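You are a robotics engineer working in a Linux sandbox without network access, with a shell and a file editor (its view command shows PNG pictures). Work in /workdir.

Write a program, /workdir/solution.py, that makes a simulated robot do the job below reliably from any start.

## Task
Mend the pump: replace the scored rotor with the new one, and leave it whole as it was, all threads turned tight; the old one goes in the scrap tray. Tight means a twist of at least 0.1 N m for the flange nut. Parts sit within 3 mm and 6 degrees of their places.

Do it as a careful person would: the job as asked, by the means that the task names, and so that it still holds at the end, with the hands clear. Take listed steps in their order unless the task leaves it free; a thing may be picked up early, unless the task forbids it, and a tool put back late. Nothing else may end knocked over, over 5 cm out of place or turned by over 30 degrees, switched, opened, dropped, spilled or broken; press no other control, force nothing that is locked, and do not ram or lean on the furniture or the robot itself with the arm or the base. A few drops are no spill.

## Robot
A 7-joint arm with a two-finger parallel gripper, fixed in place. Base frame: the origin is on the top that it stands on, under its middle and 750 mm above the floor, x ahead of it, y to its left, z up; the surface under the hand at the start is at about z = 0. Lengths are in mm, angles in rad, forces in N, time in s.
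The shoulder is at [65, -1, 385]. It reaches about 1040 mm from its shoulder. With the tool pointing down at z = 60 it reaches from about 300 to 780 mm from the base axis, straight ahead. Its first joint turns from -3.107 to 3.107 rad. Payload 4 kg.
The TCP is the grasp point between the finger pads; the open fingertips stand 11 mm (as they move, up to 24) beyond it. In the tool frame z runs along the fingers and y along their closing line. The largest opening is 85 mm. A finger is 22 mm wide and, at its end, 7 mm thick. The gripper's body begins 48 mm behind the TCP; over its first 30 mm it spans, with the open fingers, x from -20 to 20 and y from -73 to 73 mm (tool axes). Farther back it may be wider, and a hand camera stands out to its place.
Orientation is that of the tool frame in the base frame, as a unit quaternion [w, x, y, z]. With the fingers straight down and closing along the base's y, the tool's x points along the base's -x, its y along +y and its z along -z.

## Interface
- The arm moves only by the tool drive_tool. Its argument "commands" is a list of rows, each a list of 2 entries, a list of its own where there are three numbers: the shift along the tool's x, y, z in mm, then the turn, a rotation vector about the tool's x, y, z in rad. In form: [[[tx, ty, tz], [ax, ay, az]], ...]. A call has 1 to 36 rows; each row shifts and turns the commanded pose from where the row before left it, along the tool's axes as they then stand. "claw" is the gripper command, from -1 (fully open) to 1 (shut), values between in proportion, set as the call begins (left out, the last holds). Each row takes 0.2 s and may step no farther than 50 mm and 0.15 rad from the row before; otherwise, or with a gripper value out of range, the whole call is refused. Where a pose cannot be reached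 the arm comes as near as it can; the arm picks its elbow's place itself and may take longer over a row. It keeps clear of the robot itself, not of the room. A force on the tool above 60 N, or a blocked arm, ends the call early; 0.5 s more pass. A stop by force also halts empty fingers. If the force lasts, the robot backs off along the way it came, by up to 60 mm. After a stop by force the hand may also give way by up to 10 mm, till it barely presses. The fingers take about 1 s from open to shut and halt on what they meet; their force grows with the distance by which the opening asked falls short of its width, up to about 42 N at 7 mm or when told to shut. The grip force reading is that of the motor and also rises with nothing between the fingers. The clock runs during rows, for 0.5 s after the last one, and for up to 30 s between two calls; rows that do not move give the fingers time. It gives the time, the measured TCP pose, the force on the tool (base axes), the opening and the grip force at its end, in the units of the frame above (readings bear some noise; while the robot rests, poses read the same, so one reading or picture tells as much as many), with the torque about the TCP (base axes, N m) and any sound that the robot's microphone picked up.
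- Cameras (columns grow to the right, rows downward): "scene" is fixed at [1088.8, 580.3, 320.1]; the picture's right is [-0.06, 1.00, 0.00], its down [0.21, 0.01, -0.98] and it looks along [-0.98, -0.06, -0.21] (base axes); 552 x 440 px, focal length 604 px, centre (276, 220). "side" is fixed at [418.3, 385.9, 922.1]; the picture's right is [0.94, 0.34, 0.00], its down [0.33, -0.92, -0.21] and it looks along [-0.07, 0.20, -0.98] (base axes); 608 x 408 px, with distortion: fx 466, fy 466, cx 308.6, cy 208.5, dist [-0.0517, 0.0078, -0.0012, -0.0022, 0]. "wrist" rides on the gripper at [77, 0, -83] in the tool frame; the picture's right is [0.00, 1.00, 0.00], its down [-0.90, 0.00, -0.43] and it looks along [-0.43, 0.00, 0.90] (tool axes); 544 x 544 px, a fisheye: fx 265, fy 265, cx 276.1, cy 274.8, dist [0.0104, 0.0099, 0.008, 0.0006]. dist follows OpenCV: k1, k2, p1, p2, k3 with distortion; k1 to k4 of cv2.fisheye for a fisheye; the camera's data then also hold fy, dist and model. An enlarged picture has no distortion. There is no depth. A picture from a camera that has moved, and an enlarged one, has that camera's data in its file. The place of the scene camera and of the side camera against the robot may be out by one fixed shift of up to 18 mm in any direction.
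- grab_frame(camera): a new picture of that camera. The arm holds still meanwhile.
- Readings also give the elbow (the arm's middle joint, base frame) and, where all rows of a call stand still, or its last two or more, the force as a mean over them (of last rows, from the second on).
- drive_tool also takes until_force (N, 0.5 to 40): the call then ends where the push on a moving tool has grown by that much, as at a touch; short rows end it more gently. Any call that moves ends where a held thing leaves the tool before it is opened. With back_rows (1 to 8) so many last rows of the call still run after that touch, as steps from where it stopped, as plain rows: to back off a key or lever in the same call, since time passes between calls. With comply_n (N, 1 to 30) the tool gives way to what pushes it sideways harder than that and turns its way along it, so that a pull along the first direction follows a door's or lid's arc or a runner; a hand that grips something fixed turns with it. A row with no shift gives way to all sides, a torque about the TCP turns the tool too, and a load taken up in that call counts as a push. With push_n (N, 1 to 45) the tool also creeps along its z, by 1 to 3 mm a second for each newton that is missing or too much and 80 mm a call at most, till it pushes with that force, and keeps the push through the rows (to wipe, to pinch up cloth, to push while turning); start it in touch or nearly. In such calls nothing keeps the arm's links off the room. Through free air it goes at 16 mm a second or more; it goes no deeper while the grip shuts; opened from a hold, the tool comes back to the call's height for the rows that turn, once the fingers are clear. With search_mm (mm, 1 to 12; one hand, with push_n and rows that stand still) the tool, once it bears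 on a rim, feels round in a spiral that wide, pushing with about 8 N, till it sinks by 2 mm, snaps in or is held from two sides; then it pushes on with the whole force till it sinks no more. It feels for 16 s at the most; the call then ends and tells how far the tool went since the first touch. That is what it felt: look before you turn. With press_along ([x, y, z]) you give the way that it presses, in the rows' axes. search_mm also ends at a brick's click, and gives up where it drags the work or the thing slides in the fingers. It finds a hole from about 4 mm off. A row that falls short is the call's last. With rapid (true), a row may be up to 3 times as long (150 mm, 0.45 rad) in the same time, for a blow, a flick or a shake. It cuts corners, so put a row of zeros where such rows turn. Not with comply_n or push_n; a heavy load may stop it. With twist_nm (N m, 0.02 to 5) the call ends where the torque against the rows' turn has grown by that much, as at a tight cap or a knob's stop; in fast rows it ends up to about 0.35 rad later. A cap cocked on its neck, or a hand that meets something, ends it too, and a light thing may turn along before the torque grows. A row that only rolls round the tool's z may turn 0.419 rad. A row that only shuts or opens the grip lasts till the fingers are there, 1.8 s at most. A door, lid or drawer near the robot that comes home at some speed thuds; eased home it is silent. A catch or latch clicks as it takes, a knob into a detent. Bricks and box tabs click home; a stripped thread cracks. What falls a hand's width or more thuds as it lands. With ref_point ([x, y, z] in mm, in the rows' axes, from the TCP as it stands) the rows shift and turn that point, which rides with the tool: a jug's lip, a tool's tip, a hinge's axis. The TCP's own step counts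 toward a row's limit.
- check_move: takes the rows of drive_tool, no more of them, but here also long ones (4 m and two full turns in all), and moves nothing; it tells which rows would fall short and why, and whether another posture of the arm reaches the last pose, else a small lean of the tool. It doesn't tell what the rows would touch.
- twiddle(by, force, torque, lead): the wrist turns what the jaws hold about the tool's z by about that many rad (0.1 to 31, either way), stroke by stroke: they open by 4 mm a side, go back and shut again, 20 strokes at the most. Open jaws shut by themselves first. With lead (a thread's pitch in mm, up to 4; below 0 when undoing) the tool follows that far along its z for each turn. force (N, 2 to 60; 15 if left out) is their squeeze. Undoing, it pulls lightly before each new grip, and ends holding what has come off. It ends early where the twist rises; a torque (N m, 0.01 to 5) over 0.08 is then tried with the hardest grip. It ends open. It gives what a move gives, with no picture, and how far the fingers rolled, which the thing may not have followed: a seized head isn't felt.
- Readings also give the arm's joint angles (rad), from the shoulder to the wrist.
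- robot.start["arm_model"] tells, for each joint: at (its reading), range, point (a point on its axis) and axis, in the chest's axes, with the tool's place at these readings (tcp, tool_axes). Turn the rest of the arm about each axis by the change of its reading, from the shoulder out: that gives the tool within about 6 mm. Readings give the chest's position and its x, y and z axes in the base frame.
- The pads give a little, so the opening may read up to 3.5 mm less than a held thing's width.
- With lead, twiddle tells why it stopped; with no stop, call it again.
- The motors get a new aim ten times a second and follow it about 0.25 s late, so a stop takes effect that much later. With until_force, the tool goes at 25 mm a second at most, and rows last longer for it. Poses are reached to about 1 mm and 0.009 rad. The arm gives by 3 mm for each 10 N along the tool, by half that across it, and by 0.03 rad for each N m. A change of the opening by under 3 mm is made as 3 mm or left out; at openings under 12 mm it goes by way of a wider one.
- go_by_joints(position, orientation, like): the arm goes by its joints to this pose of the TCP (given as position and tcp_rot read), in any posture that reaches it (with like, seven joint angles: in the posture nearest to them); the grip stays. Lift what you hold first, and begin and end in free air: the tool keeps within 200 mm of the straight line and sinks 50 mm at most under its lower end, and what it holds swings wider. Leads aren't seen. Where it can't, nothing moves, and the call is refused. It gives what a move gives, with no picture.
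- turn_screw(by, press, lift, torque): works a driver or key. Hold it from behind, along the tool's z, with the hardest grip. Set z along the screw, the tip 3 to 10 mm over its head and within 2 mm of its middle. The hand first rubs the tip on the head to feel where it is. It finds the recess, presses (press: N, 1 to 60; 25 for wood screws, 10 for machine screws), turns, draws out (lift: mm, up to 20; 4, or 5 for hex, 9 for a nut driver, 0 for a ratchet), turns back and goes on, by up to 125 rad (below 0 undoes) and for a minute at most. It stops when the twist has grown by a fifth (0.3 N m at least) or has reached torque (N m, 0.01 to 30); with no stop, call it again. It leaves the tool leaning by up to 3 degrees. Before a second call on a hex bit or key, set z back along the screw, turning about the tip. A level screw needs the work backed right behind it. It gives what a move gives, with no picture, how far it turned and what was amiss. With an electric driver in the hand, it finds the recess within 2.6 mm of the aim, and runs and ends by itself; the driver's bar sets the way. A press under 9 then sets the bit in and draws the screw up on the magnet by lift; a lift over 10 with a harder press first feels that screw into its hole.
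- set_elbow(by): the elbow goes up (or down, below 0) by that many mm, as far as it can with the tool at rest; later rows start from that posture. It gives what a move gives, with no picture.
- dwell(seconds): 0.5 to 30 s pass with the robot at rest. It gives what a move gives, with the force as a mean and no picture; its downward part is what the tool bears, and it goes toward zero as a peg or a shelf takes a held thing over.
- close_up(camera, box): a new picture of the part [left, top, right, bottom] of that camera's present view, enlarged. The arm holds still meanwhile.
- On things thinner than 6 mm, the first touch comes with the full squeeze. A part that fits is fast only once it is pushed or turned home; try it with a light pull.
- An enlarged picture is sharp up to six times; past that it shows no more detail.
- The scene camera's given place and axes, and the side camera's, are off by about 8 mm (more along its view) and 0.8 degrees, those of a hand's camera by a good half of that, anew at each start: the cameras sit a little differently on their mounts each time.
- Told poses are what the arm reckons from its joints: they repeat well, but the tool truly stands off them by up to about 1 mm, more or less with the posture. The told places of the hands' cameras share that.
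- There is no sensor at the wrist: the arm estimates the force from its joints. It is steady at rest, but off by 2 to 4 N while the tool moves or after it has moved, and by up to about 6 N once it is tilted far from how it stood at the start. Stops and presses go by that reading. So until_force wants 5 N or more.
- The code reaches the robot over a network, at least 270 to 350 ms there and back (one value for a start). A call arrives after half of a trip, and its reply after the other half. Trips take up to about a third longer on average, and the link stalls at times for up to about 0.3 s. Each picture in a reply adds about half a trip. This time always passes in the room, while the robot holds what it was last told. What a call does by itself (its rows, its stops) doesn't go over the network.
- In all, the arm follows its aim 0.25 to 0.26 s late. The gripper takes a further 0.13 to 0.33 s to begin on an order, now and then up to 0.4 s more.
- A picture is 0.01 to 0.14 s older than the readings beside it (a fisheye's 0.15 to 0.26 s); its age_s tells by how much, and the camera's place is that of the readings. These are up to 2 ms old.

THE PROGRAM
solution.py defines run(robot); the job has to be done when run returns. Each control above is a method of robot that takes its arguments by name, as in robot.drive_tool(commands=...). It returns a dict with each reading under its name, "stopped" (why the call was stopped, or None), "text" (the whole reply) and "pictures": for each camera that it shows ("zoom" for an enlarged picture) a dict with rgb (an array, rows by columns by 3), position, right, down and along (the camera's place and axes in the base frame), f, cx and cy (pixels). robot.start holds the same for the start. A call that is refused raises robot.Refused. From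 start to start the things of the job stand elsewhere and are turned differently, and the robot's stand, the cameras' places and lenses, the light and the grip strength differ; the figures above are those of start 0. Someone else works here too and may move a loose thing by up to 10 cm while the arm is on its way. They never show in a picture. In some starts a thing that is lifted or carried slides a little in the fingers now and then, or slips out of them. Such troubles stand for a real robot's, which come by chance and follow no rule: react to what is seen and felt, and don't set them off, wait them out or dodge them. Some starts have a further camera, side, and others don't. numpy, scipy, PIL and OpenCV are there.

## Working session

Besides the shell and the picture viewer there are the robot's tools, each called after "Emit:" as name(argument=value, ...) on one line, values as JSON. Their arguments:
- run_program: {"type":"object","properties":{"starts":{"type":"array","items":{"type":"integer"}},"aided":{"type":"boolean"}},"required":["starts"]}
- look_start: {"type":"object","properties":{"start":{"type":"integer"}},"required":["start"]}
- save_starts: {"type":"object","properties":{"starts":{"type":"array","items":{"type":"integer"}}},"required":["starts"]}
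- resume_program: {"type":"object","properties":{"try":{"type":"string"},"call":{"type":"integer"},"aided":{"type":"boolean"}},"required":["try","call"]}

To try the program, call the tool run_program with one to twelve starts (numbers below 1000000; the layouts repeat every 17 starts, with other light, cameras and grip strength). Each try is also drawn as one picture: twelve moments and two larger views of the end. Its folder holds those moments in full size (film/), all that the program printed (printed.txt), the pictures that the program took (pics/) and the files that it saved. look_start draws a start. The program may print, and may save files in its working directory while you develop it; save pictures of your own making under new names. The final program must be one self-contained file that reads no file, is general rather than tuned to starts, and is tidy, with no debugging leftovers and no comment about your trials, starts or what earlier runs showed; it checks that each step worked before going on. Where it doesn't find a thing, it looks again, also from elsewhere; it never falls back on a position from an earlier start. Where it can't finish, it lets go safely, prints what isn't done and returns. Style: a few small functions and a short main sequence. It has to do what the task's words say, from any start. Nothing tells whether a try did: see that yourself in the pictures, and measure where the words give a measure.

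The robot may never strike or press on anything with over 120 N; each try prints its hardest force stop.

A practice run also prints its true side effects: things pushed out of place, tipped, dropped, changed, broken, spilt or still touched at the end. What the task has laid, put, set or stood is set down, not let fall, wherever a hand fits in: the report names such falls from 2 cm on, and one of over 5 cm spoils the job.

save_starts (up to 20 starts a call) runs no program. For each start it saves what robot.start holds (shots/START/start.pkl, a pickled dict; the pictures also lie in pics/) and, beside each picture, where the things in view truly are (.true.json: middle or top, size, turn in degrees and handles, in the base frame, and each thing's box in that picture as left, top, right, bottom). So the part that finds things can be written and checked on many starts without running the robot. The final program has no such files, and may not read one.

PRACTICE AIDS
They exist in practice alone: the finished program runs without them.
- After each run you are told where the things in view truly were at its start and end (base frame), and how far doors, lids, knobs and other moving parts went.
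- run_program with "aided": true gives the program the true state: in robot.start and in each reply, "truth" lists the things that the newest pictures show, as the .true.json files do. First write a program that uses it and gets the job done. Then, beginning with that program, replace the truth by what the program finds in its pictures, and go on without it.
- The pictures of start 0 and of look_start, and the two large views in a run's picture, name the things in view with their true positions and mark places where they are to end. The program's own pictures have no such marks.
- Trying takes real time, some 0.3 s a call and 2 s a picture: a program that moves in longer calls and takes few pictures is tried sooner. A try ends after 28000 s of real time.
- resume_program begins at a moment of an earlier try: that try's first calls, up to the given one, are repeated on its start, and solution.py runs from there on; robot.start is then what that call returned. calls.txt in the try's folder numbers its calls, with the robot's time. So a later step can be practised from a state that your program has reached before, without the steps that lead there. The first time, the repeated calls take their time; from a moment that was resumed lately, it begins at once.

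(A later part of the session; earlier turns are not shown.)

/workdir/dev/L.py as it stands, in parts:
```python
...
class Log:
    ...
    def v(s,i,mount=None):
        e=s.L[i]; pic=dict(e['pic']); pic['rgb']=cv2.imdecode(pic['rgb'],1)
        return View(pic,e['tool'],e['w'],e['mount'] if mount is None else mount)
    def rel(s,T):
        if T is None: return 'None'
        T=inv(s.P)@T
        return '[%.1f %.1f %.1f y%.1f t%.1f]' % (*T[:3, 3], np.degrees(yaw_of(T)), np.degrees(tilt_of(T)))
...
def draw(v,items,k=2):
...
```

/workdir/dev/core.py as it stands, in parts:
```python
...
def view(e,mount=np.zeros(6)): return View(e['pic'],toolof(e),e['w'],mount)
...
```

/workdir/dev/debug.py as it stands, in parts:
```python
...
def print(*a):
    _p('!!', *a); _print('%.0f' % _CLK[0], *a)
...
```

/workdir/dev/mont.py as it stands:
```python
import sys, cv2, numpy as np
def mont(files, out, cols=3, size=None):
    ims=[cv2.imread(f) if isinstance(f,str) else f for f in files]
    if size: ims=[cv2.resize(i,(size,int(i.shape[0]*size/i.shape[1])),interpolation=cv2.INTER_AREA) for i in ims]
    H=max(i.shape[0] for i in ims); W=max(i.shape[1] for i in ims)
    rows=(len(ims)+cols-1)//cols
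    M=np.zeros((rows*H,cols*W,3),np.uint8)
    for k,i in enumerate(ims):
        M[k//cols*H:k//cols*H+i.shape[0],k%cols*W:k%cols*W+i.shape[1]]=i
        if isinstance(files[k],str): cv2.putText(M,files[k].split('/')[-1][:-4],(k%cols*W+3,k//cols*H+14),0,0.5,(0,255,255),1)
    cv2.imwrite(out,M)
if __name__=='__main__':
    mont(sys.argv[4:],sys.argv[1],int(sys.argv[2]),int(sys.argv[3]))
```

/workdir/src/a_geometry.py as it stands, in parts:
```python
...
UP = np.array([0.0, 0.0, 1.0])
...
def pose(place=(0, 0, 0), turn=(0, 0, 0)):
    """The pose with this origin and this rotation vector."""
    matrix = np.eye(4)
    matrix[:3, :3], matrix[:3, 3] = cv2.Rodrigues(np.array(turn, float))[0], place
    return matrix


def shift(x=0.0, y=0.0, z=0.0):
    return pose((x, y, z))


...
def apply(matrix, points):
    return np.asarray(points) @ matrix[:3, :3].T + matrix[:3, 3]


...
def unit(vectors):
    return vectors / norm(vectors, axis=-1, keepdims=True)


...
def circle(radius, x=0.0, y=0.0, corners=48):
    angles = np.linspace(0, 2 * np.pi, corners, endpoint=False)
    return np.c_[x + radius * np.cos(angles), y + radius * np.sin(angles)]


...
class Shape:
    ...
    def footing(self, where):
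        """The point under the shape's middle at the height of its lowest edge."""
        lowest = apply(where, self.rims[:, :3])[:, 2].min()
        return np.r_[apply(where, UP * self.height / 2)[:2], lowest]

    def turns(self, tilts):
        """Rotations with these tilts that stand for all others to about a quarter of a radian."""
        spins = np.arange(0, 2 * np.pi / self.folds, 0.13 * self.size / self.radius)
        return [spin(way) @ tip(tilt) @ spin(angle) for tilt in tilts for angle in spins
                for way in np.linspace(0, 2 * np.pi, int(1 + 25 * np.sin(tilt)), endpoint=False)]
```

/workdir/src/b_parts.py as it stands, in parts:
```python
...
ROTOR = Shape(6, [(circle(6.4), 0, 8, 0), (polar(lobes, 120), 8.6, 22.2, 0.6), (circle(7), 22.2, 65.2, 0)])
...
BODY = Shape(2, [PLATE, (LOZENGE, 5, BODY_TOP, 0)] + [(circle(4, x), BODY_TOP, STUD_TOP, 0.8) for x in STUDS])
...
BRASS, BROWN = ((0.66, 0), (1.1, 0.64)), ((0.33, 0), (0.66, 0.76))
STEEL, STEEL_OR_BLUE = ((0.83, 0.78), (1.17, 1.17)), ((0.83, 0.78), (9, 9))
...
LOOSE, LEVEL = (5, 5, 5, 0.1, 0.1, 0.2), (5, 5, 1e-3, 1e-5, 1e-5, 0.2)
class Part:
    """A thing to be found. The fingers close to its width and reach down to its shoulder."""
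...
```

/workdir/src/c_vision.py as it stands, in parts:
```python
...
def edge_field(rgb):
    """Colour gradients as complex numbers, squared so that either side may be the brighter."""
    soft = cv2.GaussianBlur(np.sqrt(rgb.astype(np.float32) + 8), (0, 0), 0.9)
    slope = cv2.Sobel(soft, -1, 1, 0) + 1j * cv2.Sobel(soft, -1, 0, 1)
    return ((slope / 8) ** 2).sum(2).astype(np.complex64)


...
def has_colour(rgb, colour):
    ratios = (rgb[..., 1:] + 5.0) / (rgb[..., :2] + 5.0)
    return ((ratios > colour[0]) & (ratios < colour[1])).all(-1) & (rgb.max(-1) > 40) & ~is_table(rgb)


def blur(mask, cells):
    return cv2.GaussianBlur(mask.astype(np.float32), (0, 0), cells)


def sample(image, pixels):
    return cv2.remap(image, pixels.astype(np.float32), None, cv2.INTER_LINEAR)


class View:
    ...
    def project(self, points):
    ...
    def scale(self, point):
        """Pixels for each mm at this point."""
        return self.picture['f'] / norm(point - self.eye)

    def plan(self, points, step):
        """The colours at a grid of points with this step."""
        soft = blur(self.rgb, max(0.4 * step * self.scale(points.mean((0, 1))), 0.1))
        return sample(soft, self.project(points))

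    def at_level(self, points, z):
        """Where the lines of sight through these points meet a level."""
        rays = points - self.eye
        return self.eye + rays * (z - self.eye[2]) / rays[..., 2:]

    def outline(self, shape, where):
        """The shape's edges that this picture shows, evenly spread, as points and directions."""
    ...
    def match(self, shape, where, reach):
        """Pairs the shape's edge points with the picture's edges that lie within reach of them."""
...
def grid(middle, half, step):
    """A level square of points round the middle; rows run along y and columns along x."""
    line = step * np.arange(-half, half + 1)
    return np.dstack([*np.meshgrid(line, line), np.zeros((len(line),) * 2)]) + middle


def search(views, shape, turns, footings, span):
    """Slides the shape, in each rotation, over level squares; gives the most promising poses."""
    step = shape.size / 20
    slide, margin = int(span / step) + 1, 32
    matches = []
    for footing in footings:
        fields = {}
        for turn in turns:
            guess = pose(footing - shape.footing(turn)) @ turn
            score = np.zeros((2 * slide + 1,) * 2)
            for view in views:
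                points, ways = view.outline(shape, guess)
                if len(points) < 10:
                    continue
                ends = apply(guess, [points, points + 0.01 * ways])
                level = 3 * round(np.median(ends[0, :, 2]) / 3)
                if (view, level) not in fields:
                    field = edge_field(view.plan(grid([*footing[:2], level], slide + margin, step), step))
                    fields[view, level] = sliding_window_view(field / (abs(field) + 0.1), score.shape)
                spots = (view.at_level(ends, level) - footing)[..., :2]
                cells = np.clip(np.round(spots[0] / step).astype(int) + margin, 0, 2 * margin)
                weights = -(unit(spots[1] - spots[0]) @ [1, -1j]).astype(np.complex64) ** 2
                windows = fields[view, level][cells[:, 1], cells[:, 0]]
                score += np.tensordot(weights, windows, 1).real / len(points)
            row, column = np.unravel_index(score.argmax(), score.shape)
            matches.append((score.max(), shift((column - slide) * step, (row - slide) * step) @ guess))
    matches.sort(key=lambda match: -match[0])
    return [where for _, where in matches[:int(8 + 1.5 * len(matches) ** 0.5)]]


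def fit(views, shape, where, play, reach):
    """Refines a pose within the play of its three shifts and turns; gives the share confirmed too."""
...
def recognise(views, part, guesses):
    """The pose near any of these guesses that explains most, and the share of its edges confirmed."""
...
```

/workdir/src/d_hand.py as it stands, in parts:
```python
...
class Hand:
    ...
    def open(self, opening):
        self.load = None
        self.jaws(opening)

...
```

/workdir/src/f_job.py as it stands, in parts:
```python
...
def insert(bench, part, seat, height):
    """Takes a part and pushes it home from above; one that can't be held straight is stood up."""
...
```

View /tmp/m.png

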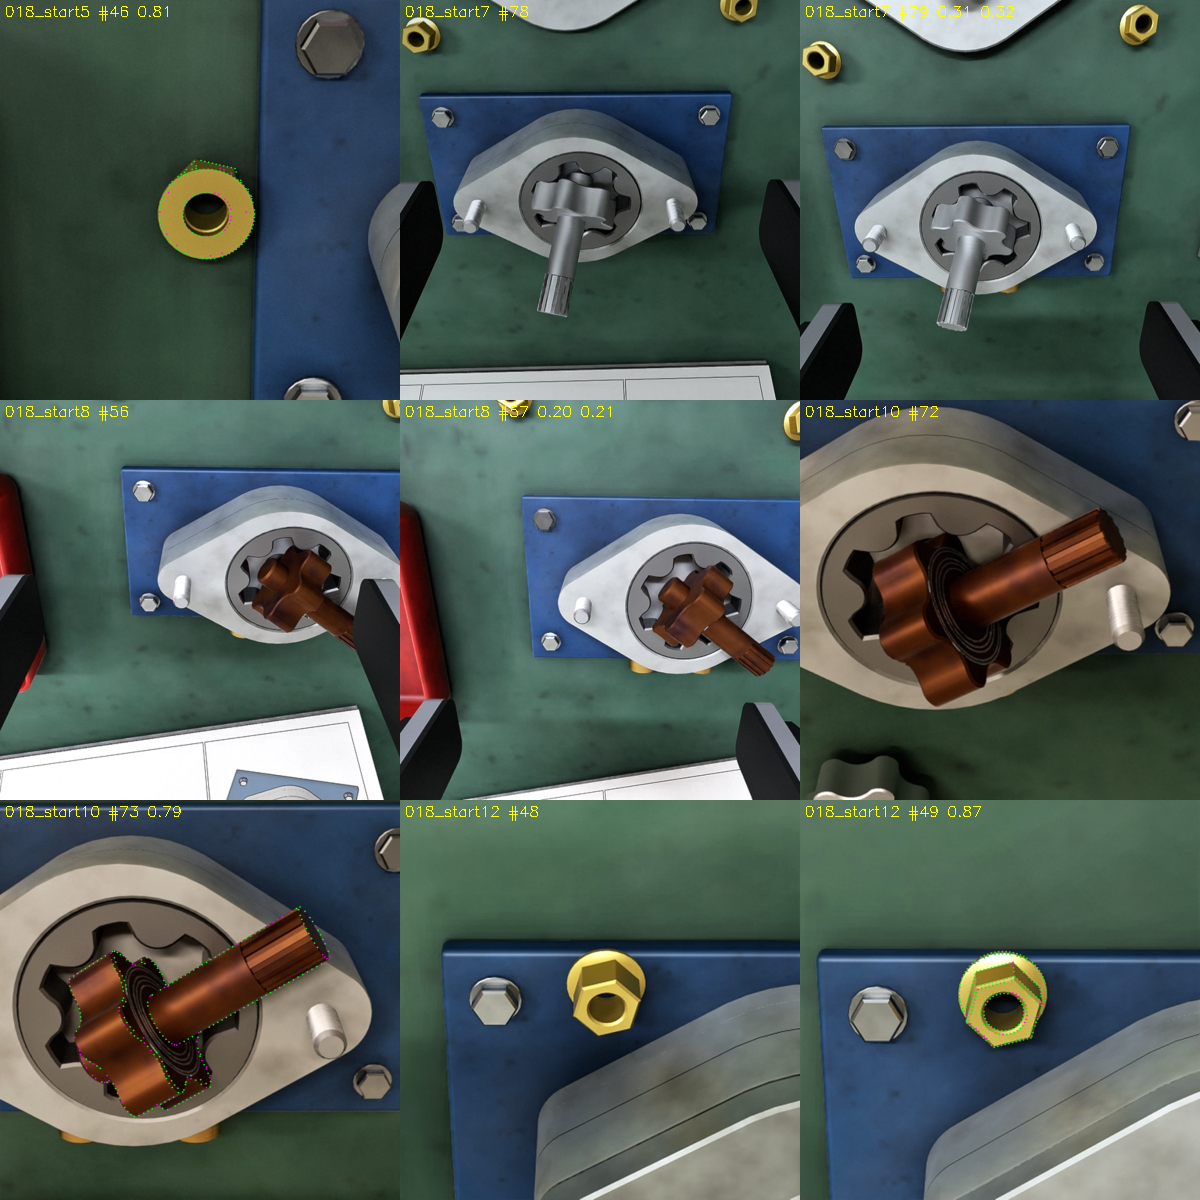

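```bash
cd /workdir; cat > /tmp/a.py <<'E'
import sys,time; sys.path.insert(0,'dev')
from L import *
new=Part('new rotor',ROTOR,STEEL,14,32.5,[0.55,1.83]); old=Part('old',ROTOR,BROWN,14,32.5,[0.55,1.83])
ims=[]
for name,ids,part,c in (('018_start7',(78,79),new,(-3,10)),('018_start8',(56,57),old,(-15,8)),('018_start10',(70,71),old,(10,-5))):
    g=Log(name); vs=[g.v(i) for i in ids]
    print(name,[ (g.rel(pose(f[0])),s) for n,r,i,f,s in g.L[ids[1]]['res']])
    t=time.process_time()
    foot=[apply(g.P,(*c,z)) for z in range(12,40,6)]
    gs=search(vs,ROTOR,ROTOR.turns(np.arange(1.25,2.1,0.2)),foot,20)
    for w in gs[:30]:
        f=fit(vs,ROTOR,w,LOOSE,5.5); f=fit(vs,ROTOR,f.where,LOOSE,2)
        print(g.rel(w),g.rel(f.where),'%.2f'%f.share,f.edges,'%.1f'%ROTOR.footing(f.where)[2])
    w,s=recognise(vs,part,gs); print('best',g.rel(w),s,time.process_time()-t)
    ims+=[cv2.resize(draw(v,[(ROTOR,w)]),(500,500)) for v in vs]
cv2.imwrite('/tmp/m.png',np.vstack([np.hstack(ims[i::2]) for i in (0,1)]))
E
python3 /tmp/a.py
```

```text
018_start7 [('[-11.8 -9.3 0.0 y-45.1 t0.0]', 50), ('[-11.8 -9.3 0.0 y-45.1 t0.0]', 50)]
[-9.2 32.9 61.1 y-51.5 t106.0] [-10.9 29.9 58.9 y-43.9 t101.8] 0.20 464 35.0
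[-9.2 32.9 60.7 y-30.7 t106.0] [-10.2 33.2 56.6 y-25.9 t103.9] 0.17 470 31.5
[-10.6 37.0 55.1 y-51.5 t106.0] [-10.7 35.0 55.6 y-41.8 t103.7] 0.12 482 29.8
[-7.8 31.5 61.9 y-34.5 t106.0] [-9.8 27.2 63.1 y-30.9 t105.5] 0.20 465 37.0
[-10.6 37.0 54.7 y-30.7 t106.0] [-10.7 37.3 49.7 y-25.9 t101.8] 0.16 501 24.7
[-10.2 36.2 45.6 y-36.9 t94.5] [-9.5 39.9 42.1 y-38.2 t98.0] 0.19 511 18.9
[-7.8 34.3 55.9 y-34.5 t106.0] [-9.0 33.3 55.2 y-30.1 t108.0] 0.18 445 28.4
[26.7 40.6 50.8 y-174.7 t94.5] [28.5 43.5 46.0 y179.8 t98.6] 0.24 445 22.9
[26.7 40.6 51.6 y179.1 t94.5] [28.5 43.9 45.6 y168.8 t98.1] 0.23 437 22.7
[-9.2 30.1 62.6 y-38.7 t106.0] [-9.2 32.5 58.6 y-32.9 t109.6] 0.15 454 30.2
[-8.8 32.1 50.8 y-30.7 t94.5] [-8.6 37.2 42.9 y-29.0 t95.3] 0.26 512 21.8
[26.4 29.7 51.6 y164.7 t94.5] [25.6 31.4 49.2 y169.7 t92.0] 0.27 464 27.1
[-7.4 33.5 44.8 y-30.7 t94.5] [-7.4 38.3 37.3 y-30.8 t91.2] 0.24 541 17.5
[-7.4 33.5 51.6 y-36.9 t94.5] [-9.3 30.4 52.3 y-38.3 t95.1] 0.24 506 31.1
[26.6 37.9 52.9 y-178.6 t94.5] [28.2 44.7 45.6 y178.7 t96.3] 0.23 491 21.9
[-8.8 32.1 56.8 y-30.7 t94.5] [-11.3 27.4 62.2 y-27.5 t99.6] 0.25 493 38.7
[-10.2 30.7 57.6 y-36.9 t94.5] [-11.9 26.6 61.7 y-36.5 t97.3] 0.24 532 38.3
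[25.3 36.5 56.8 y-174.7 t94.5] [26.7 39.4 51.7 y179.8 t95.3] 0.21 502 28.6
[25.3 36.5 57.6 y179.1 t94.5] [26.6 37.4 54.7 y158.5 t96.1] 0.22 481 31.5
[-10.2 36.2 46.9 y-34.6 t94.5] [-9.6 40.4 42.9 y-38.3 t96.9] 0.19 532 19.6
[-9.2 30.1 62.3 y-44.0 t106.0] [-9.3 33.0 57.0 y-42.0 t108.3] 0.17 478 29.9
[-7.8 34.3 56.6 y-38.7 t106.0] [-9.0 33.4 56.5 y-31.8 t108.9] 0.16 441 28.8
[-9.2 35.6 56.3 y-44.0 t106.0] [-9.7 34.2 55.6 y-39.9 t105.9] 0.14 488 29.1
[-8.8 34.8 52.4 y-31.8 t94.5] [-9.9 31.5 59.4 y-32.1 t102.9] 0.17 461 34.3
[26.6 37.9 53.1 y-177.0 t94.5] [27.8 44.7 45.2 y-179.1 t95.5] 0.23 494 22.1
[-10.2 30.7 52.9 y-34.6 t94.5] [-10.8 32.5 52.1 y-36.7 t98.0] 0.22 521 28.6
[28.0 42.0 46.9 y-178.6 t94.5] [28.9 48.0 42.2 y176.4 t97.9] 0.22 446 18.1
[25.0 31.1 50.8 y170.9 t94.5] [24.7 36.1 42.8 y171.4 t90.9] 0.28 443 23.1
[26.4 29.7 52.9 y167.0 t94.5] [25.5 31.4 48.5 y169.1 t91.9] 0.28 460 26.4
[25.1 39.2 42.8 y-165.3 t83.1] [25.4 47.0 39.3 y-166.9 t83.8] 0.21 586 18.9
best [22.6 21.9 53.5 y175.9 t84.8] 0.34841628959276016 28.019147241
018_start8 [('[40.8 4.6 0.0 y-45.1 t0.0]', 50), ('[40.8 4.6 0.0 y-45.1 t0.0]', 50)]
[7.8 -9.1 36.0 y142.1 t83.1] [9.5 -10.5 39.3 y143.1 t84.6] 0.55 466 20.7
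[-42.6 -25.3 52.4 y11.4 t94.5] [-46.8 -19.1 42.0 y9.8 t93.2] 0.18 509 20.8
[6.4 -5.0 30.0 y142.1 t83.1] [9.5 -10.3 38.9 y143.3 t84.7] 0.54 454 20.3
[-42.6 -25.3 51.6 y6.3 t94.5] [-46.0 -22.9 42.6 y9.7 t93.0] 0.16 515 21.2
[6.4 -7.7 31.6 y143.8 t83.1] [9.5 -10.5 39.3 y143.1 t84.6] 0.54 456 20.7
[-29.2 -47.8 39.5 y59.9 t71.6] [-31.9 -47.0 39.7 y59.8 t76.1] 0.22 498 22.1
[-42.6 -25.3 50.8 y12.5 t94.5] [-46.6 -19.6 43.8 y9.5 t94.0] 0.18 507 22.7
[-29.2 -47.8 40.2 y83.4 t71.6] [-32.0 -47.0 40.2 y79.6 t76.8] 0.23 473 23.5
[-42.6 -25.3 53.1 y10.2 t94.5] [-46.5 -19.7 42.7 y8.9 t93.9] 0.15 525 19.8
[-42.6 -25.3 52.9 y8.7 t94.5] [-46.4 -21.7 45.7 y8.6 t96.9] 0.14 496 21.8
[-30.5 -46.4 33.5 y59.9 t71.6] [-30.6 -47.5 38.5 y60.3 t74.8] 0.20 500 21.5
[-42.6 -22.5 46.4 y11.4 t94.5] [-46.1 -19.0 42.5 y8.8 t93.5] 0.18 536 20.3
[-46.8 -21.2 44.8 y12.5 t94.5] [-46.4 -19.8 46.2 y9.0 t93.8] 0.18 508 25.5
[7.8 -11.9 37.6 y143.8 t83.1] [9.5 -10.5 39.3 y143.1 t84.6] 0.55 460 20.7
[-29.2 -47.8 41.0 y64.3 t71.6] [-31.4 -47.7 41.4 y61.3 t76.4] 0.21 499 23.1
[7.8 -6.3 30.8 y151.6 t83.1] [9.5 -10.0 38.5 y153.1 t84.8] 0.54 459 19.9
[-30.5 -46.4 35.0 y64.3 t71.6] [-30.7 -47.9 39.2 y61.9 t75.3] 0.20 503 21.5
[10.5 -11.9 42.0 y142.1 t83.1] [9.5 -10.5 39.3 y143.1 t84.6] 0.55 460 20.7
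[-52.3 -12.9 32.8 y12.5 t94.5] [-52.9 -10.4 30.1 y10.3 t94.9] 0.18 514 8.2
[-44.0 -23.9 47.1 y10.2 t94.5] [-46.5 -18.3 37.5 y9.6 t87.6] 0.21 564 16.5
[-50.9 -14.2 33.6 y6.3 t94.5] [-53.0 -10.2 29.9 y3.3 t95.0] 0.18 503 7.7
[-44.0 -21.2 45.6 y6.3 t94.5] [-46.7 -19.8 45.1 y2.0 t98.0] 0.16 483 22.0
[7.8 -9.1 36.8 y151.6 t83.1] [9.1 -10.0 39.3 y149.8 t86.5] 0.63 453 20.3
[-30.5 -40.9 29.4 y75.0 t71.6] [-32.6 -36.9 23.6 y82.7 t65.6] 0.19 547 8.7
[-30.5 -40.9 27.5 y59.9 t71.6] [-33.4 -38.9 21.2 y59.3 t71.6] 0.21 482 5.4
[-44.0 -23.9 46.9 y8.7 t94.5] [-46.7 -20.1 39.3 y10.8 t90.1] 0.14 567 17.8
[-53.3 -8.9 43.1 y-22.7 t106.0] [-50.3 -10.7 53.5 y-27.2 t113.4] 0.16 369 21.2
[-49.5 -15.6 34.4 y11.4 t94.5] [-50.7 -12.9 30.8 y9.4 t91.6] 0.16 530 9.7
[-34.1 -41.2 27.5 y74.9 t71.6] [-38.6 -39.4 22.6 y69.5 t68.6] 0.19 471 7.5
[-50.9 -19.8 39.6 y6.3 t94.5] [-50.2 -22.2 42.2 y2.1 t99.7] 0.17 429 19.2
best [9.1 -10.0 39.3 y149.7 t86.5] 0.6291390728476821 26.112473901999998
018_start10 [('[13.6 0.8 0.0 y-44.9 t0.0]', 50), ('[13.6 0.8 0.0 y-44.9 t0.0]', 50)]
[7.8 11.9 44.8 y-145.7 t94.5] [7.3 12.8 41.2 y-144.3 t87.7] 0.35 538 22.3
[7.8 11.9 45.6 y-152.0 t94.5] [8.1 11.3 40.1 y-139.1 t85.7] 0.50 555 21.0
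[7.8 14.6 39.6 y-152.0 t94.5] [8.1 11.3 38.7 y-137.8 t84.7] 0.59 552 19.9
[7.8 14.6 38.8 y-145.7 t94.5] [8.0 11.3 38.6 y-146.0 t84.7] 0.62 540 19.9
[6.5 13.3 40.9 y-149.6 t94.5] [8.1 11.3 38.7 y-137.8 t84.7] 0.59 550 19.9
[7.8 11.9 46.4 y-146.8 t94.5] [9.6 10.2 43.5 y-148.3 t90.7] 0.35 524 22.4
[6.5 13.3 40.4 y-146.8 t94.5] [9.0 10.6 42.3 y-149.0 t92.4] 0.36 501 20.8
[7.8 11.9 46.9 y-149.6 t94.5] [7.9 11.5 38.9 y-138.6 t85.1] 0.56 545 19.8
[8.3 12.6 50.3 y-159.0 t106.0] [10.2 10.5 46.7 y-160.2 t97.8] 0.35 452 24.1
[8.3 15.4 48.7 y-145.7 t106.0] [9.5 13.2 45.4 y-147.6 t99.9] 0.29 437 22.7
[39.7 24.7 48.3 y-136.4 t117.5] [39.5 24.1 51.3 y-139.9 t118.7] 0.21 472 13.8
[13.2 4.2 49.1 y179.1 t106.0] [13.6 4.4 51.0 y-164.0 t98.1] 0.38 447 27.5
[6.4 13.2 31.6 y-144.1 t83.1] [8.0 11.2 38.6 y-146.1 t84.8] 0.62 536 19.9
[40.7 -30.4 29.0 y124.4 t71.6] [42.3 -29.0 28.9 y124.4 t68.6] 0.16 475 13.8
[8.3 12.6 49.1 y-166.5 t106.0] [9.0 12.9 44.9 y-160.5 t97.9] 0.30 456 23.0
[38.3 17.8 60.3 y-129.5 t117.5] [38.2 18.7 60.9 y-134.2 t118.5] 0.18 461 23.6
[7.7 11.8 37.6 y-144.1 t83.1] [8.1 11.2 38.7 y-146.0 t84.8] 0.62 542 19.9
[39.7 24.7 48.3 y-129.5 t117.5] [39.4 24.6 50.6 y-125.1 t118.6] 0.22 492 13.3
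[7.8 14.6 34.4 y-146.8 t94.5] [9.3 13.8 36.7 y-149.5 t93.9] 0.35 498 14.4
[51.2 -26.8 40.2 y158.5 t71.6] [50.1 -27.2 40.8 y156.2 t71.3] 0.15 456 24.8
[46.4 -33.3 43.6 y129.5 t83.1] [45.6 -33.5 42.2 y127.9 t82.2] 0.19 450 23.0
[39.7 22.0 54.3 y-136.4 t117.5] [39.0 20.4 56.0 y-136.9 t115.7] 0.24 469 21.4
[38.3 20.6 54.3 y-129.5 t117.5] [39.3 24.6 50.7 y-125.1 t118.6] 0.21 483 13.4
[49.0 -24.8 33.5 y120.1 t71.6] [51.7 -21.0 30.0 y122.9 t64.3] 0.21 477 16.0
[13.2 4.2 55.1 y179.1 t106.0] [12.7 8.8 45.3 y-165.8 t97.6] 0.38 445 22.9
[8.3 12.6 55.1 y-166.5 t106.0] [8.2 12.0 54.3 y-157.1 t101.8] 0.19 456 29.5
[49.2 -33.3 48.0 y127.9 t83.1] [48.5 -31.8 43.1 y127.7 t81.9] 0.22 435 24.1
[47.8 -34.7 49.6 y129.5 t83.1] [49.2 -31.0 42.4 y130.7 t81.6] 0.21 440 22.9
[51.2 -26.8 39.5 y135.1 t71.6] [49.5 -25.2 35.3 y136.7 t69.6] 0.13 456 19.1
[8.3 12.6 54.7 y-145.7 t106.0] [9.3 10.9 50.8 y-147.3 t99.0] 0.29 436 28.3
best [8.0 11.3 38.6 y-146.0 t84.7] 0.6256983240223464 25.588258195
```

```bash
cd /workdir; cat > /tmp/a.py <<'E'
import sys,time; sys.path.insert(0,'dev')
from L import *
new=Part('new rotor',ROTOR,STEEL,14,32.5,[0.55,1.83]); old=Part('old',ROTOR,BROWN,14,32.5,[0.55,1.83])
ims=[]
for name,ids,part,c in (('018_start7',(78,79),new,(3.5,9)),):
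    g=Log(name); vs=[g.v(i) for i in ids]
    t=time.process_time()
    foot=[apply(g.P,(*c,z)) for z in range(12,40,6)]
    gs=search(vs,ROTOR,ROTOR.turns(np.arange(0.5,1.5,0.25)),foot,4)
    for w in gs[:20]:
        f=fit(vs,ROTOR,w,LOOSE,5.5); f=fit(vs,ROTOR,f.where,LOOSE,2)
        print(g.rel(w),g.rel(f.where),'%.2f'%f.share,f.edges,'%.1f'%ROTOR.footing(f.where)[2])
    w,s=recognise(vs,part,gs); print('best',g.rel(w),s,time.process_time()-t)
    ims+=[cv2.resize(draw(v,[(ROTOR,w)]),(800,800)) for v in vs]
cv2.imwrite('/tmp/m.png',np.hstack(ims))
E
python3 /tmp/a.py
```

```text
[0.5 -15.2 31.3 y120.1 t43.0] [0.4 -11.1 27.1 y116.4 t38.3] 0.39 564 21.0
[-3.7 -13.8 30.8 y74.9 t43.0] [-2.4 -10.8 27.5 y69.7 t38.6] 0.65 567 21.9
[4.2 -21.1 31.4 y101.2 t57.3] [2.1 -22.5 35.7 y106.2 t53.8] 0.30 479 23.5
[4.2 -23.9 37.2 y110.6 t57.3] [2.3 -23.0 36.4 y107.1 t53.9] 0.29 475 24.2
[4.2 -23.9 37.4 y101.2 t57.3] [2.3 -22.8 36.2 y107.2 t53.8] 0.31 485 24.1
[-0.9 -16.6 32.2 y106.9 t43.0] [-2.5 -10.8 27.5 y122.3 t38.6] 0.65 578 21.9
[5.6 -17.0 25.2 y110.6 t57.3] [4.0 -19.9 30.9 y106.1 t52.6] 0.20 484 19.1
[-5.1 -15.2 31.9 y84.9 t43.0] [-2.4 -10.8 27.5 y69.6 t38.6] 0.65 566 21.9
[1.9 -11.1 25.3 y120.1 t43.0] [2.0 -12.4 27.8 y110.1 t39.5] 0.33 535 20.9
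[4.2 -21.1 31.2 y110.6 t57.3] [2.1 -24.1 34.8 y103.9 t61.1] 0.26 503 20.3
[5.6 -17.0 24.8 y93.2 t57.3] [4.8 -18.3 27.3 y89.3 t55.6] 0.22 504 15.7
[5.6 -19.7 30.8 y93.2 t57.3] [5.0 -20.4 34.0 y98.8 t52.9] 0.26 470 22.2
[4.2 -23.9 36.2 y122.5 t57.3] [3.0 -22.8 36.3 y129.6 t53.4] 0.24 519 26.0
[5.6 -22.5 36.8 y93.2 t57.3] [6.2 -21.2 34.7 y98.1 t53.8] 0.29 484 22.7
[5.6 -19.7 29.5 y85.8 t57.3] [4.9 -20.4 30.7 y86.7 t54.5] 0.24 511 19.8
[7.0 -15.6 24.2 y122.5 t57.3] [6.9 -13.6 23.9 y134.7 t50.0] 0.24 522 14.7
[7.0 -15.6 23.5 y85.8 t57.3] [6.7 -17.6 25.2 y87.2 t57.2] 0.24 517 13.8
[5.6 -19.7 30.2 y122.5 t57.3] [4.5 -21.0 32.2 y133.3 t55.3] 0.22 514 21.0
[0.5 -12.5 26.2 y106.9 t43.0] [-2.5 -10.8 27.5 y122.3 t38.5] 0.65 574 22.0
[-0.9 -16.6 32.3 y95.3 t43.0] [-2.5 -10.9 27.5 y121.9 t38.6] 0.65 578 21.9
best [-2.5 -10.8 27.5 y122.2 t38.6] 0.6493955094991365 15.528291451000001
```

View /tmp/m.png

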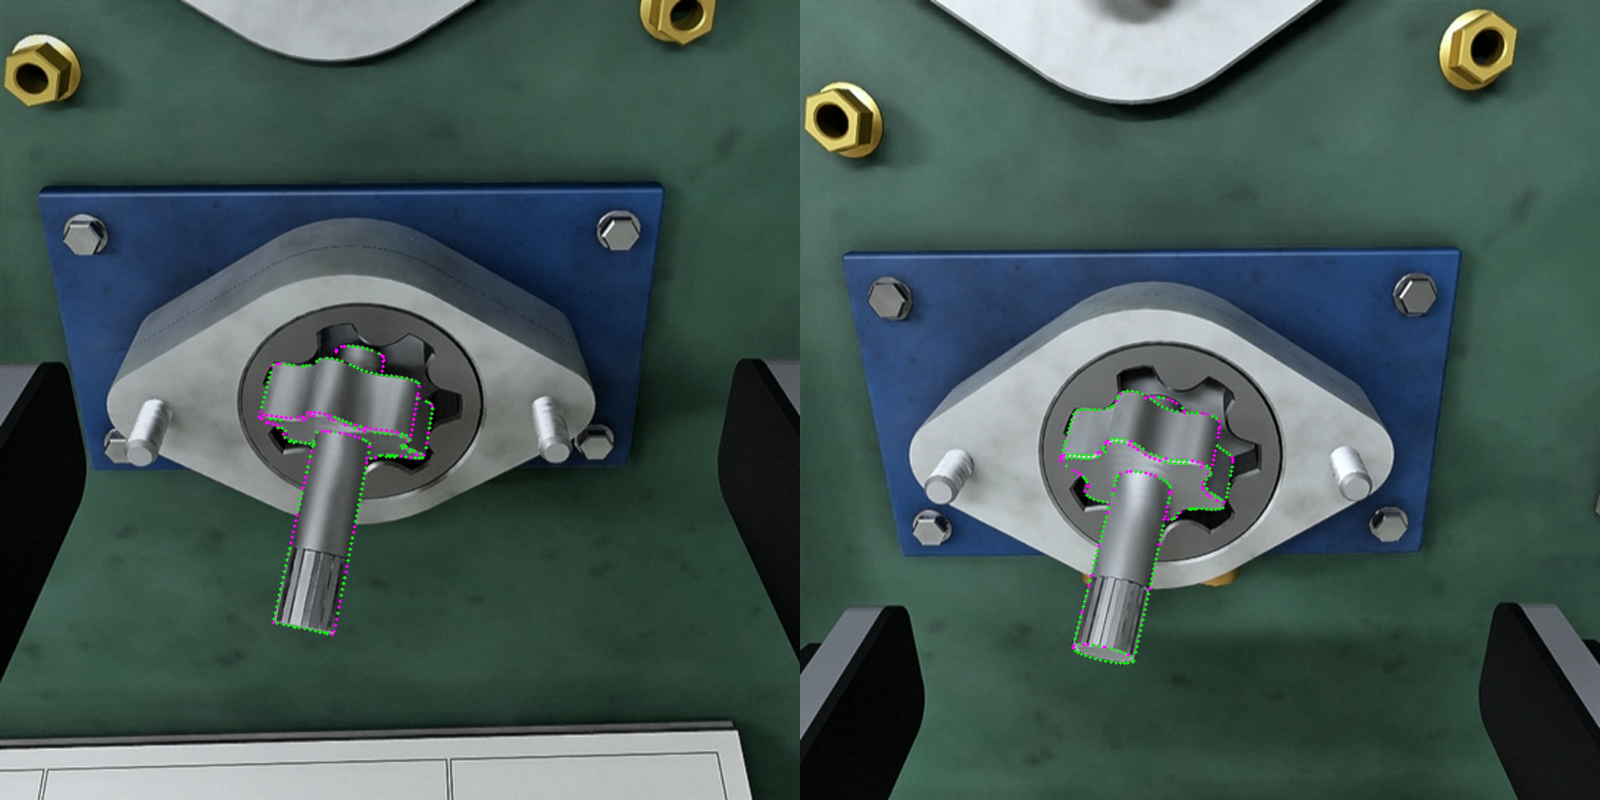

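```bash
cd /workdir; cat > /tmp/a.py <<'E'
import sys,time; sys.path.insert(0,'dev')
from L import *
import L
src=open('src/c_vision.py').read()
s=src[src.index('def search'):src.index('def fit')].replace("return [where for _, where in matches[:int(8 + 1.5 * len(matches) ** 0.5)]]","return matches").replace('def search','def search_all')
exec(s)
for name,ids,tr in (('018_start7',(78,79),(-2.5,-10.8,27.5,3.5,9,53)),('018_start8',(56,57),(9.1,-10,39.3,-16,9,42)),('018_start10',(70,71),(8,11.3,38.6,-17,-8,42))):
    g=Log(name); vs=[g.v(i) for i in ids]
    f,span=g.L[ids[1]]['res'][1][3:]
    t=time.process_time()
    M=search_all(vs,ROTOR,ROTOR.turns(np.arange(0.25,3,0.25)),f,span)
    print(name,len(M),time.process_time()-t,[round(M[i][0],2) for i in (0,10,50,115,300,1000)])
    for i,(sc,w) in enumerate(M):
        w=inv(g.P)@w
        if norm(w[:3,3]-tr[:3])<9 and norm(apply(w,UP*32.6)-tr[3:])<9: print(i,round(sc,2),g.rel(g.P@w))
E
python3 /tmp/a.py; nproc
```

```text
018_start7 5025 49.141332682 [np.float64(0.85), np.float64(0.74), np.float64(0.69), np.float64(0.66), np.float64(0.61), np.float64(0.53)]
018_start8 5025 36.26062662500001 [np.float64(0.73), np.float64(0.67), np.float64(0.63), np.float64(0.6), np.float64(0.56), np.float64(0.49)]
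655 0.52 [10.8 -9.5 46.7 y142.1 t100.3]
781 0.5 [12.2 -10.9 47.5 y128.3 t100.3]
1024 0.49 [8.4 -9.8 43.3 y147.7 t85.9]
018_start10 5025 38.459941347 [np.float64(0.85), np.float64(0.77), np.float64(0.7), np.float64(0.65), np.float64(0.58), np.float64(0.5)]
1 0.83 [8.3 11.9 46.7 y-145.7 t100.3]
66 0.69 [7.3 8.0 42.5 y-145.7 t85.9]
84 0.67 [8.7 9.4 44.1 y-144.8 t85.9]
108 0.65 [5.9 9.4 43.3 y-140.2 t85.9]
202 0.61 [5.9 6.7 44.5 y-142.3 t85.9]
1447 0.47 [8.7 9.4 44.8 y-143.7 t85.9]
2
```

```bash
cd /workdir; cat > /tmp/a.py <<'E'
import sys,time; sys.path.insert(0,'dev')
from L import *
import L
src=open('src/c_vision.py').read()
s=src[src.index('def search'):src.index('def fit')].replace("return [where for _, where in matches[:int(8 + 1.5 * len(matches) ** 0.5)]]","return matches").replace('def search','def search_all')
s=s.replace("field = edge_field(view.plan(grid([*footing[:2], level], slide + margin, step), step))","G=grid([*footing[:2], level], slide + margin, step); field = edge_field(view.plan(G, step)); H=sample(view.heed,view.project(G))").replace("field / (abs(field) + 0.1)","H*field / (abs(field) + 0.1)")
exec(s)
ims=[]
for name,ids,tr,col in (('018_start7',(78,79),(-2.5,-10.8,27.5,3.5,9,53),STEEL),('018_start8',(56,57),(9.1,-10,39.3,-16,9,42),BROWN),('018_start10',(70,71),(8,11.3,38.6,-17,-8,42),BROWN)):
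    g=Log(name); vs=[g.v(i) for i in ids]
    for v in vs:
        sc=v.scale(g.P[:3,3]+36*UP)
        m=(blur(has_colour(v.rgb,col),1.5*sc)*4).clip(0,1)
        k=np.ones(m.shape,np.float32)
        for p in v.project(apply(g.P,v.outline(BODY,g.P)[0])): cv2.circle(k,tuple(p.round().astype(int).tolist()),int(2.6*sc),0,-1)
        v.heed=m*k
        ims.append(cv2.resize((v.rgb[:,:,::-1]*v.heed[...,None]+np.array([255,0,255])*(1-v.heed[...,None])*0.4).astype(np.uint8),(450,450)))
    f,span=g.L[ids[1]]['res'][1][3:]
    t=time.process_time()
    M=search_all(vs,ROTOR,ROTOR.turns(np.arange(0.25,3,0.25)),f,span)
    print(name,len(M),time.process_time()-t,[round(M[i][0],2) for i in (0,10,50,115,300,1000)])
    for i,(sc,w) in enumerate(M):
        w=inv(g.P)@w
        if norm(w[:3,3]-tr[:3])<9 and norm(apply(w,UP*32.6)-tr[3:])<9 and i<500: print(i,round(sc,2),g.rel(g.P@w))
cv2.imwrite('/tmp/m.png',np.vstack([np.hstack(ims[i::2]) for i in (0,1)]))
E
python3 /tmp/a.py
```

```text
018_start7 5025 49.89969243 [np.float64(0.7), np.float64(0.67), np.float64(0.59), np.float64(0.55), np.float64(0.51), np.float64(0.44)]
018_start8 5025 48.238592477999994 [np.float64(0.46), np.float64(0.4), np.float64(0.35), np.float64(0.32), np.float64(0.28), np.float64(0.23)]
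49 0.36 [10.8 -9.5 46.7 y142.1 t100.3]
68 0.34 [10.8 -9.5 47.5 y128.3 t100.3]
256 0.29 [11.2 -7.1 44.8 y144.2 t85.9]
296 0.28 [8.4 -9.8 42.5 y142.1 t85.9]
372 0.28 [9.8 -8.4 43.3 y147.7 t85.9]
018_start10 5025 49.79278353299999 [np.float64(0.58), np.float64(0.5), np.float64(0.44), np.float64(0.39), np.float64(0.33), np.float64(0.25)]
2 0.58 [8.3 11.9 46.7 y-145.7 t100.3]
4 0.57 [8.3 11.9 47.5 y-159.5 t100.3]
9 0.51 [7.3 8.0 42.5 y-145.7 t85.9]
27 0.46 [7.3 8.0 43.3 y-140.2 t85.9]
39 0.45 [7.3 8.0 44.1 y-144.8 t85.9]
140 0.38 [7.3 10.8 32.8 y-143.7 t85.9]
205 0.35 [5.9 6.7 44.5 y-142.3 t85.9]
232 0.34 [3.3 10.0 43.3 y-125.8 t85.9]
241 0.34 [1.9 11.4 44.5 y-127.9 t85.9]
```

View /tmp/m.png

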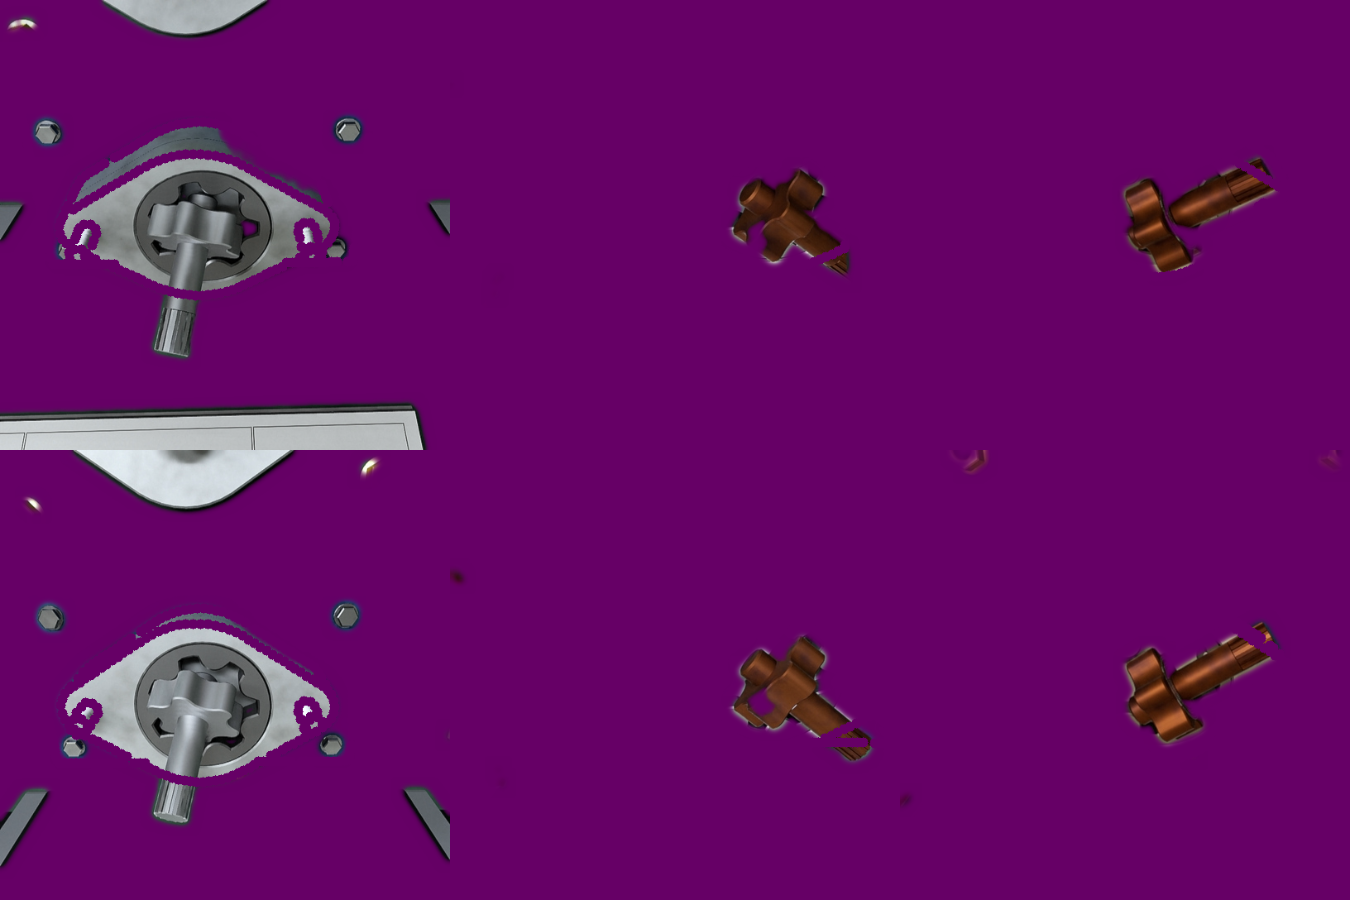

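```bash
cd /workdir; cat > /tmp/s2.py <<'E'
def search_all(views, shape, turns, footings, span):
    step = shape.size / 20
    slide, margin = int(span / step) + 1, 32
    matches = []
    for footing in footings:
        layers = [grid(footing + 3 * step * layer * UP, slide + margin, step) for layer in range(15)]
        stacks = []
        for view in views:
            fields = np.array([edge_field(view.plan(layer, step)) for layer in layers])
            H = np.array([sample(view.heed, view.project(layer)) for layer in layers])
            stacks.append(sliding_window_view(H * fields / (abs(fields) + 0.1), (2 * slide + 1,) * 2, (1, 2)))
        for turn in turns:
            guess = pose(footing - shape.footing(turn)) @ turn
            score = np.zeros((2 * slide + 1,) * 2)
            for view, stack in zip(views, stacks):
                points, ways = view.outline(shape, guess)
                if len(points) < 10:
                    continue
                ends = apply(guess, [points, points + 0.01 * ways])
                layer = np.round((ends[0, :, 2] - footing[2]) / step / 3).astype(int)
                spots = (view.at_level(ends, footing[2] + 3 * step * layer[:, None]) - footing)[..., :2]
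                cells = np.clip(np.round(spots[0] / step).astype(int) + margin, 0, 2 * margin)
                weights = -(unit(spots[1] - spots[0]) @ [1, -1j]).astype(np.complex64) ** 2
                score += np.tensordot(weights, stack[layer, cells[:, 1], cells[:, 0]], 1).real / len(points)
            row, column = np.unravel_index(score.argmax(), score.shape)
            matches.append((score.max(), shift((column - slide) * step, (row - slide) * step) @ guess))
    matches.sort(key=lambda match: -match[0])
    return matches
E
cat > /tmp/a.py <<'E'
import sys,time; sys.path.insert(0,'dev')
from L import *
exec(open('/tmp/s2.py').read())
mode=sys.argv[1]
for name,ids,tr,col in (('018_start7',(78,79),(-2.5,-10.8,27.5,3.5,9,53),STEEL),('018_start8',(56,57),(9.1,-10,39.3,-16,9,42),BROWN),('018_start10',(70,71),(8,11.3,38.6,-17,-8,42),BROWN)):
    g=Log(name); vs=[g.v(i) for i in ids]
    for v in vs:
        sc=v.scale(g.P[:3,3]+36*UP)
        m=(blur(has_colour(v.rgb,col),1.5*sc)*4).clip(0,1)
        k=np.ones(m.shape,np.float32)
        for p in v.project(apply(g.P,v.outline(BODY,g.P)[0])): cv2.circle(k,tuple(p.round().astype(int).tolist()),int(2.6*sc),0,-1)
        v.heed=m*k if mode=='2' else m if mode=='1' else m*0+1
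    f,span=g.L[ids[1]]['res'][1][3:]
    t=time.process_time()
    M=search_all(vs,ROTOR,ROTOR.turns(np.arange(0.25,3,0.25)),f,span)
    print(mode,name,len(M),time.process_time()-t,[round(float(M[i][0]),2) for i in (0,10,50,115,300,1000)], [g.rel(M[i][1]) for i in (0,3,10)])
    n=0
    for i,(sc,w) in enumerate(M):
        w=inv(g.P)@w
        if norm(w[:3,3]-tr[:3])<9 and norm(apply(w,UP*32.6)-tr[3:])<9 and n<5: print(i,round(sc,2),g.rel(g.P@w)); n+=1
E
export OMP_NUM_THREADS=1; python3 /tmp/a.py 0 > /tmp/o0 & python3 /tmp/a.py 1 > /tmp/o1; wait; python3 /tmp/a.py 2 >/tmp/o2; cat /tmp/o0 /tmp/o1 /tmp/o2
```

```text
0 018_start7 5025 23.340241836 [0.86, 0.78, 0.7, 0.65, 0.6, 0.53] ['[-8.9 40.1 47.5 y-44.5 t100.3]', '[-8.9 48.4 35.5 y-44.5 t100.3]', '[-8.9 31.8 60.3 y-33.2 t100.3]']
522 0.57 [-1.0 -14.3 31.3 y120.1 t43.0]
900 0.54 [0.4 -15.6 32.2 y106.9 t43.0]
923 0.53 [-3.7 -14.2 30.8 y74.9 t43.0]
1024 0.52 [-5.1 -15.6 31.9 y84.9 t43.0]
0 018_start8 5025 22.576543224 [0.72, 0.65, 0.62, 0.59, 0.55, 0.49] ['[41.0 -23.6 15.5 y119.9 t71.6]', '[41.0 -23.6 17.0 y124.3 t71.6]', '[40.5 -31.1 29.0 y139.3 t71.6]']
326 0.54 [9.8 -14.0 42.5 y142.1 t85.9]
676 0.51 [11.2 -15.3 44.1 y143.1 t85.9]
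1226 0.47 [11.2 -12.6 43.3 y147.7 t85.9]
0 018_start10 5025 22.079142167 [0.9, 0.74, 0.66, 0.62, 0.57, 0.5] ['[7.3 10.8 42.5 y-145.7 t85.9]', '[5.9 17.7 30.5 y-145.7 t85.9]', '[-74.8 -18.2 44.8 y29.1 t85.9]']
0 0.9 [7.3 10.8 42.5 y-145.7 t85.9]
1 0.83 [8.7 9.4 43.3 y-140.2 t85.9]
6 0.76 [8.7 9.4 44.1 y-144.8 t85.9]
27 0.7 [8.7 9.4 44.5 y-142.3 t85.9]
164 0.6 [8.3 14.7 46.7 y-145.7 t100.3]
1 018_start7 5025 19.540361005 [0.8, 0.72, 0.65, 0.6, 0.55, 0.49] ['[-10.3 38.8 47.5 y-44.5 t100.3]', '[-10.3 33.2 58.7 y-30.7 t100.3]', '[53.4 -16.9 15.5 y119.9 t71.6]']
865 0.5 [1.8 -17.0 32.2 y106.9 t43.0]
1 018_start8 5025 21.795659468999997 [0.45, 0.39, 0.35, 0.33, 0.29, 0.23] ['[5.7 -7.0 30.5 y142.1 t85.9]', '[-2.1 6.1 13.6 y-134.8 t14.3]', '[14.0 0.7 15.5 y164.9 t71.6]']
83 0.34 [7.0 -8.4 32.8 y144.2 t85.9]
138 0.32 [8.4 -9.8 32.5 y145.6 t85.9]
184 0.31 [9.8 -14.0 42.5 y142.1 t85.9]
437 0.27 [11.2 -15.3 44.1 y143.1 t85.9]
511 0.27 [11.2 -15.3 43.3 y147.7 t85.9]
1 018_start10 5025 18.927686049000002 [0.67, 0.49, 0.43, 0.38, 0.33, 0.25] ['[8.7 9.4 42.5 y-145.7 t85.9]', '[-39.6 4.5 33.5 y-80.2 t114.6]', '[8.3 11.9 48.7 y-154.4 t100.3]']
0 0.67 [8.7 9.4 42.5 y-145.7 t85.9]
1 0.59 [8.7 9.4 43.3 y-140.2 t85.9]
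6 0.51 [8.7 9.4 44.1 y-144.8 t85.9]
9 0.49 [7.3 13.6 32.1 y-144.8 t85.9]
13 0.48 [8.7 9.4 44.5 y-142.3 t85.9]
2 018_start7 5025 21.90611879 [0.75, 0.67, 0.6, 0.56, 0.51, 0.44] ['[-9.5 -17.4 56.4 y88.5 t143.2]', '[-17.0 20.5 8.2 y-33.1 t43.0]', '[-17.0 6.7 32.2 y-33.1 t43.0]']
216 0.52 [-5.1 -15.6 31.9 y84.9 t43.0]
234 0.52 [-1.0 -14.3 31.3 y120.1 t43.0]
383 0.5 [-3.7 -14.2 30.8 y74.9 t43.0]
458 0.49 [1.8 -17.0 32.2 y106.9 t43.0]
1740 0.4 [1.8 -17.0 32.3 y95.3 t43.0]
2 018_start8 5025 21.243104977 [0.44, 0.38, 0.34, 0.32, 0.28, 0.23] ['[3.0 3.4 56.4 y88.5 t143.2]', '[5.7 -7.0 30.5 y142.1 t85.9]', '[-2.0 11.4 39.1 y-38.2 t28.6]']
157 0.31 [7.0 -8.4 32.8 y144.2 t85.9]
318 0.28 [9.8 -14.0 42.5 y142.1 t85.9]
328 0.28 [7.0 -8.4 32.5 y145.6 t85.9]
566 0.26 [13.6 -12.3 46.7 y142.1 t100.3]
663 0.25 [12.6 -11.2 43.3 y147.7 t85.9]
2 018_start10 5025 19.598186604999995 [0.62, 0.48, 0.42, 0.37, 0.32, 0.25] ['[8.7 9.4 42.5 y-145.7 t85.9]', '[7.3 16.3 31.3 y-140.2 t85.9]', '[9.7 13.3 48.7 y-154.4 t100.3]']
0 0.62 [8.7 9.4 42.5 y-145.7 t85.9]
2 0.55 [8.7 9.4 43.3 y-140.2 t85.9]
5 0.5 [8.7 14.9 32.1 y-144.8 t85.9]
8 0.48 [9.7 13.3 46.7 y-145.7 t100.3]
15 0.46 [8.7 9.4 44.1 y-144.8 t85.9]
```

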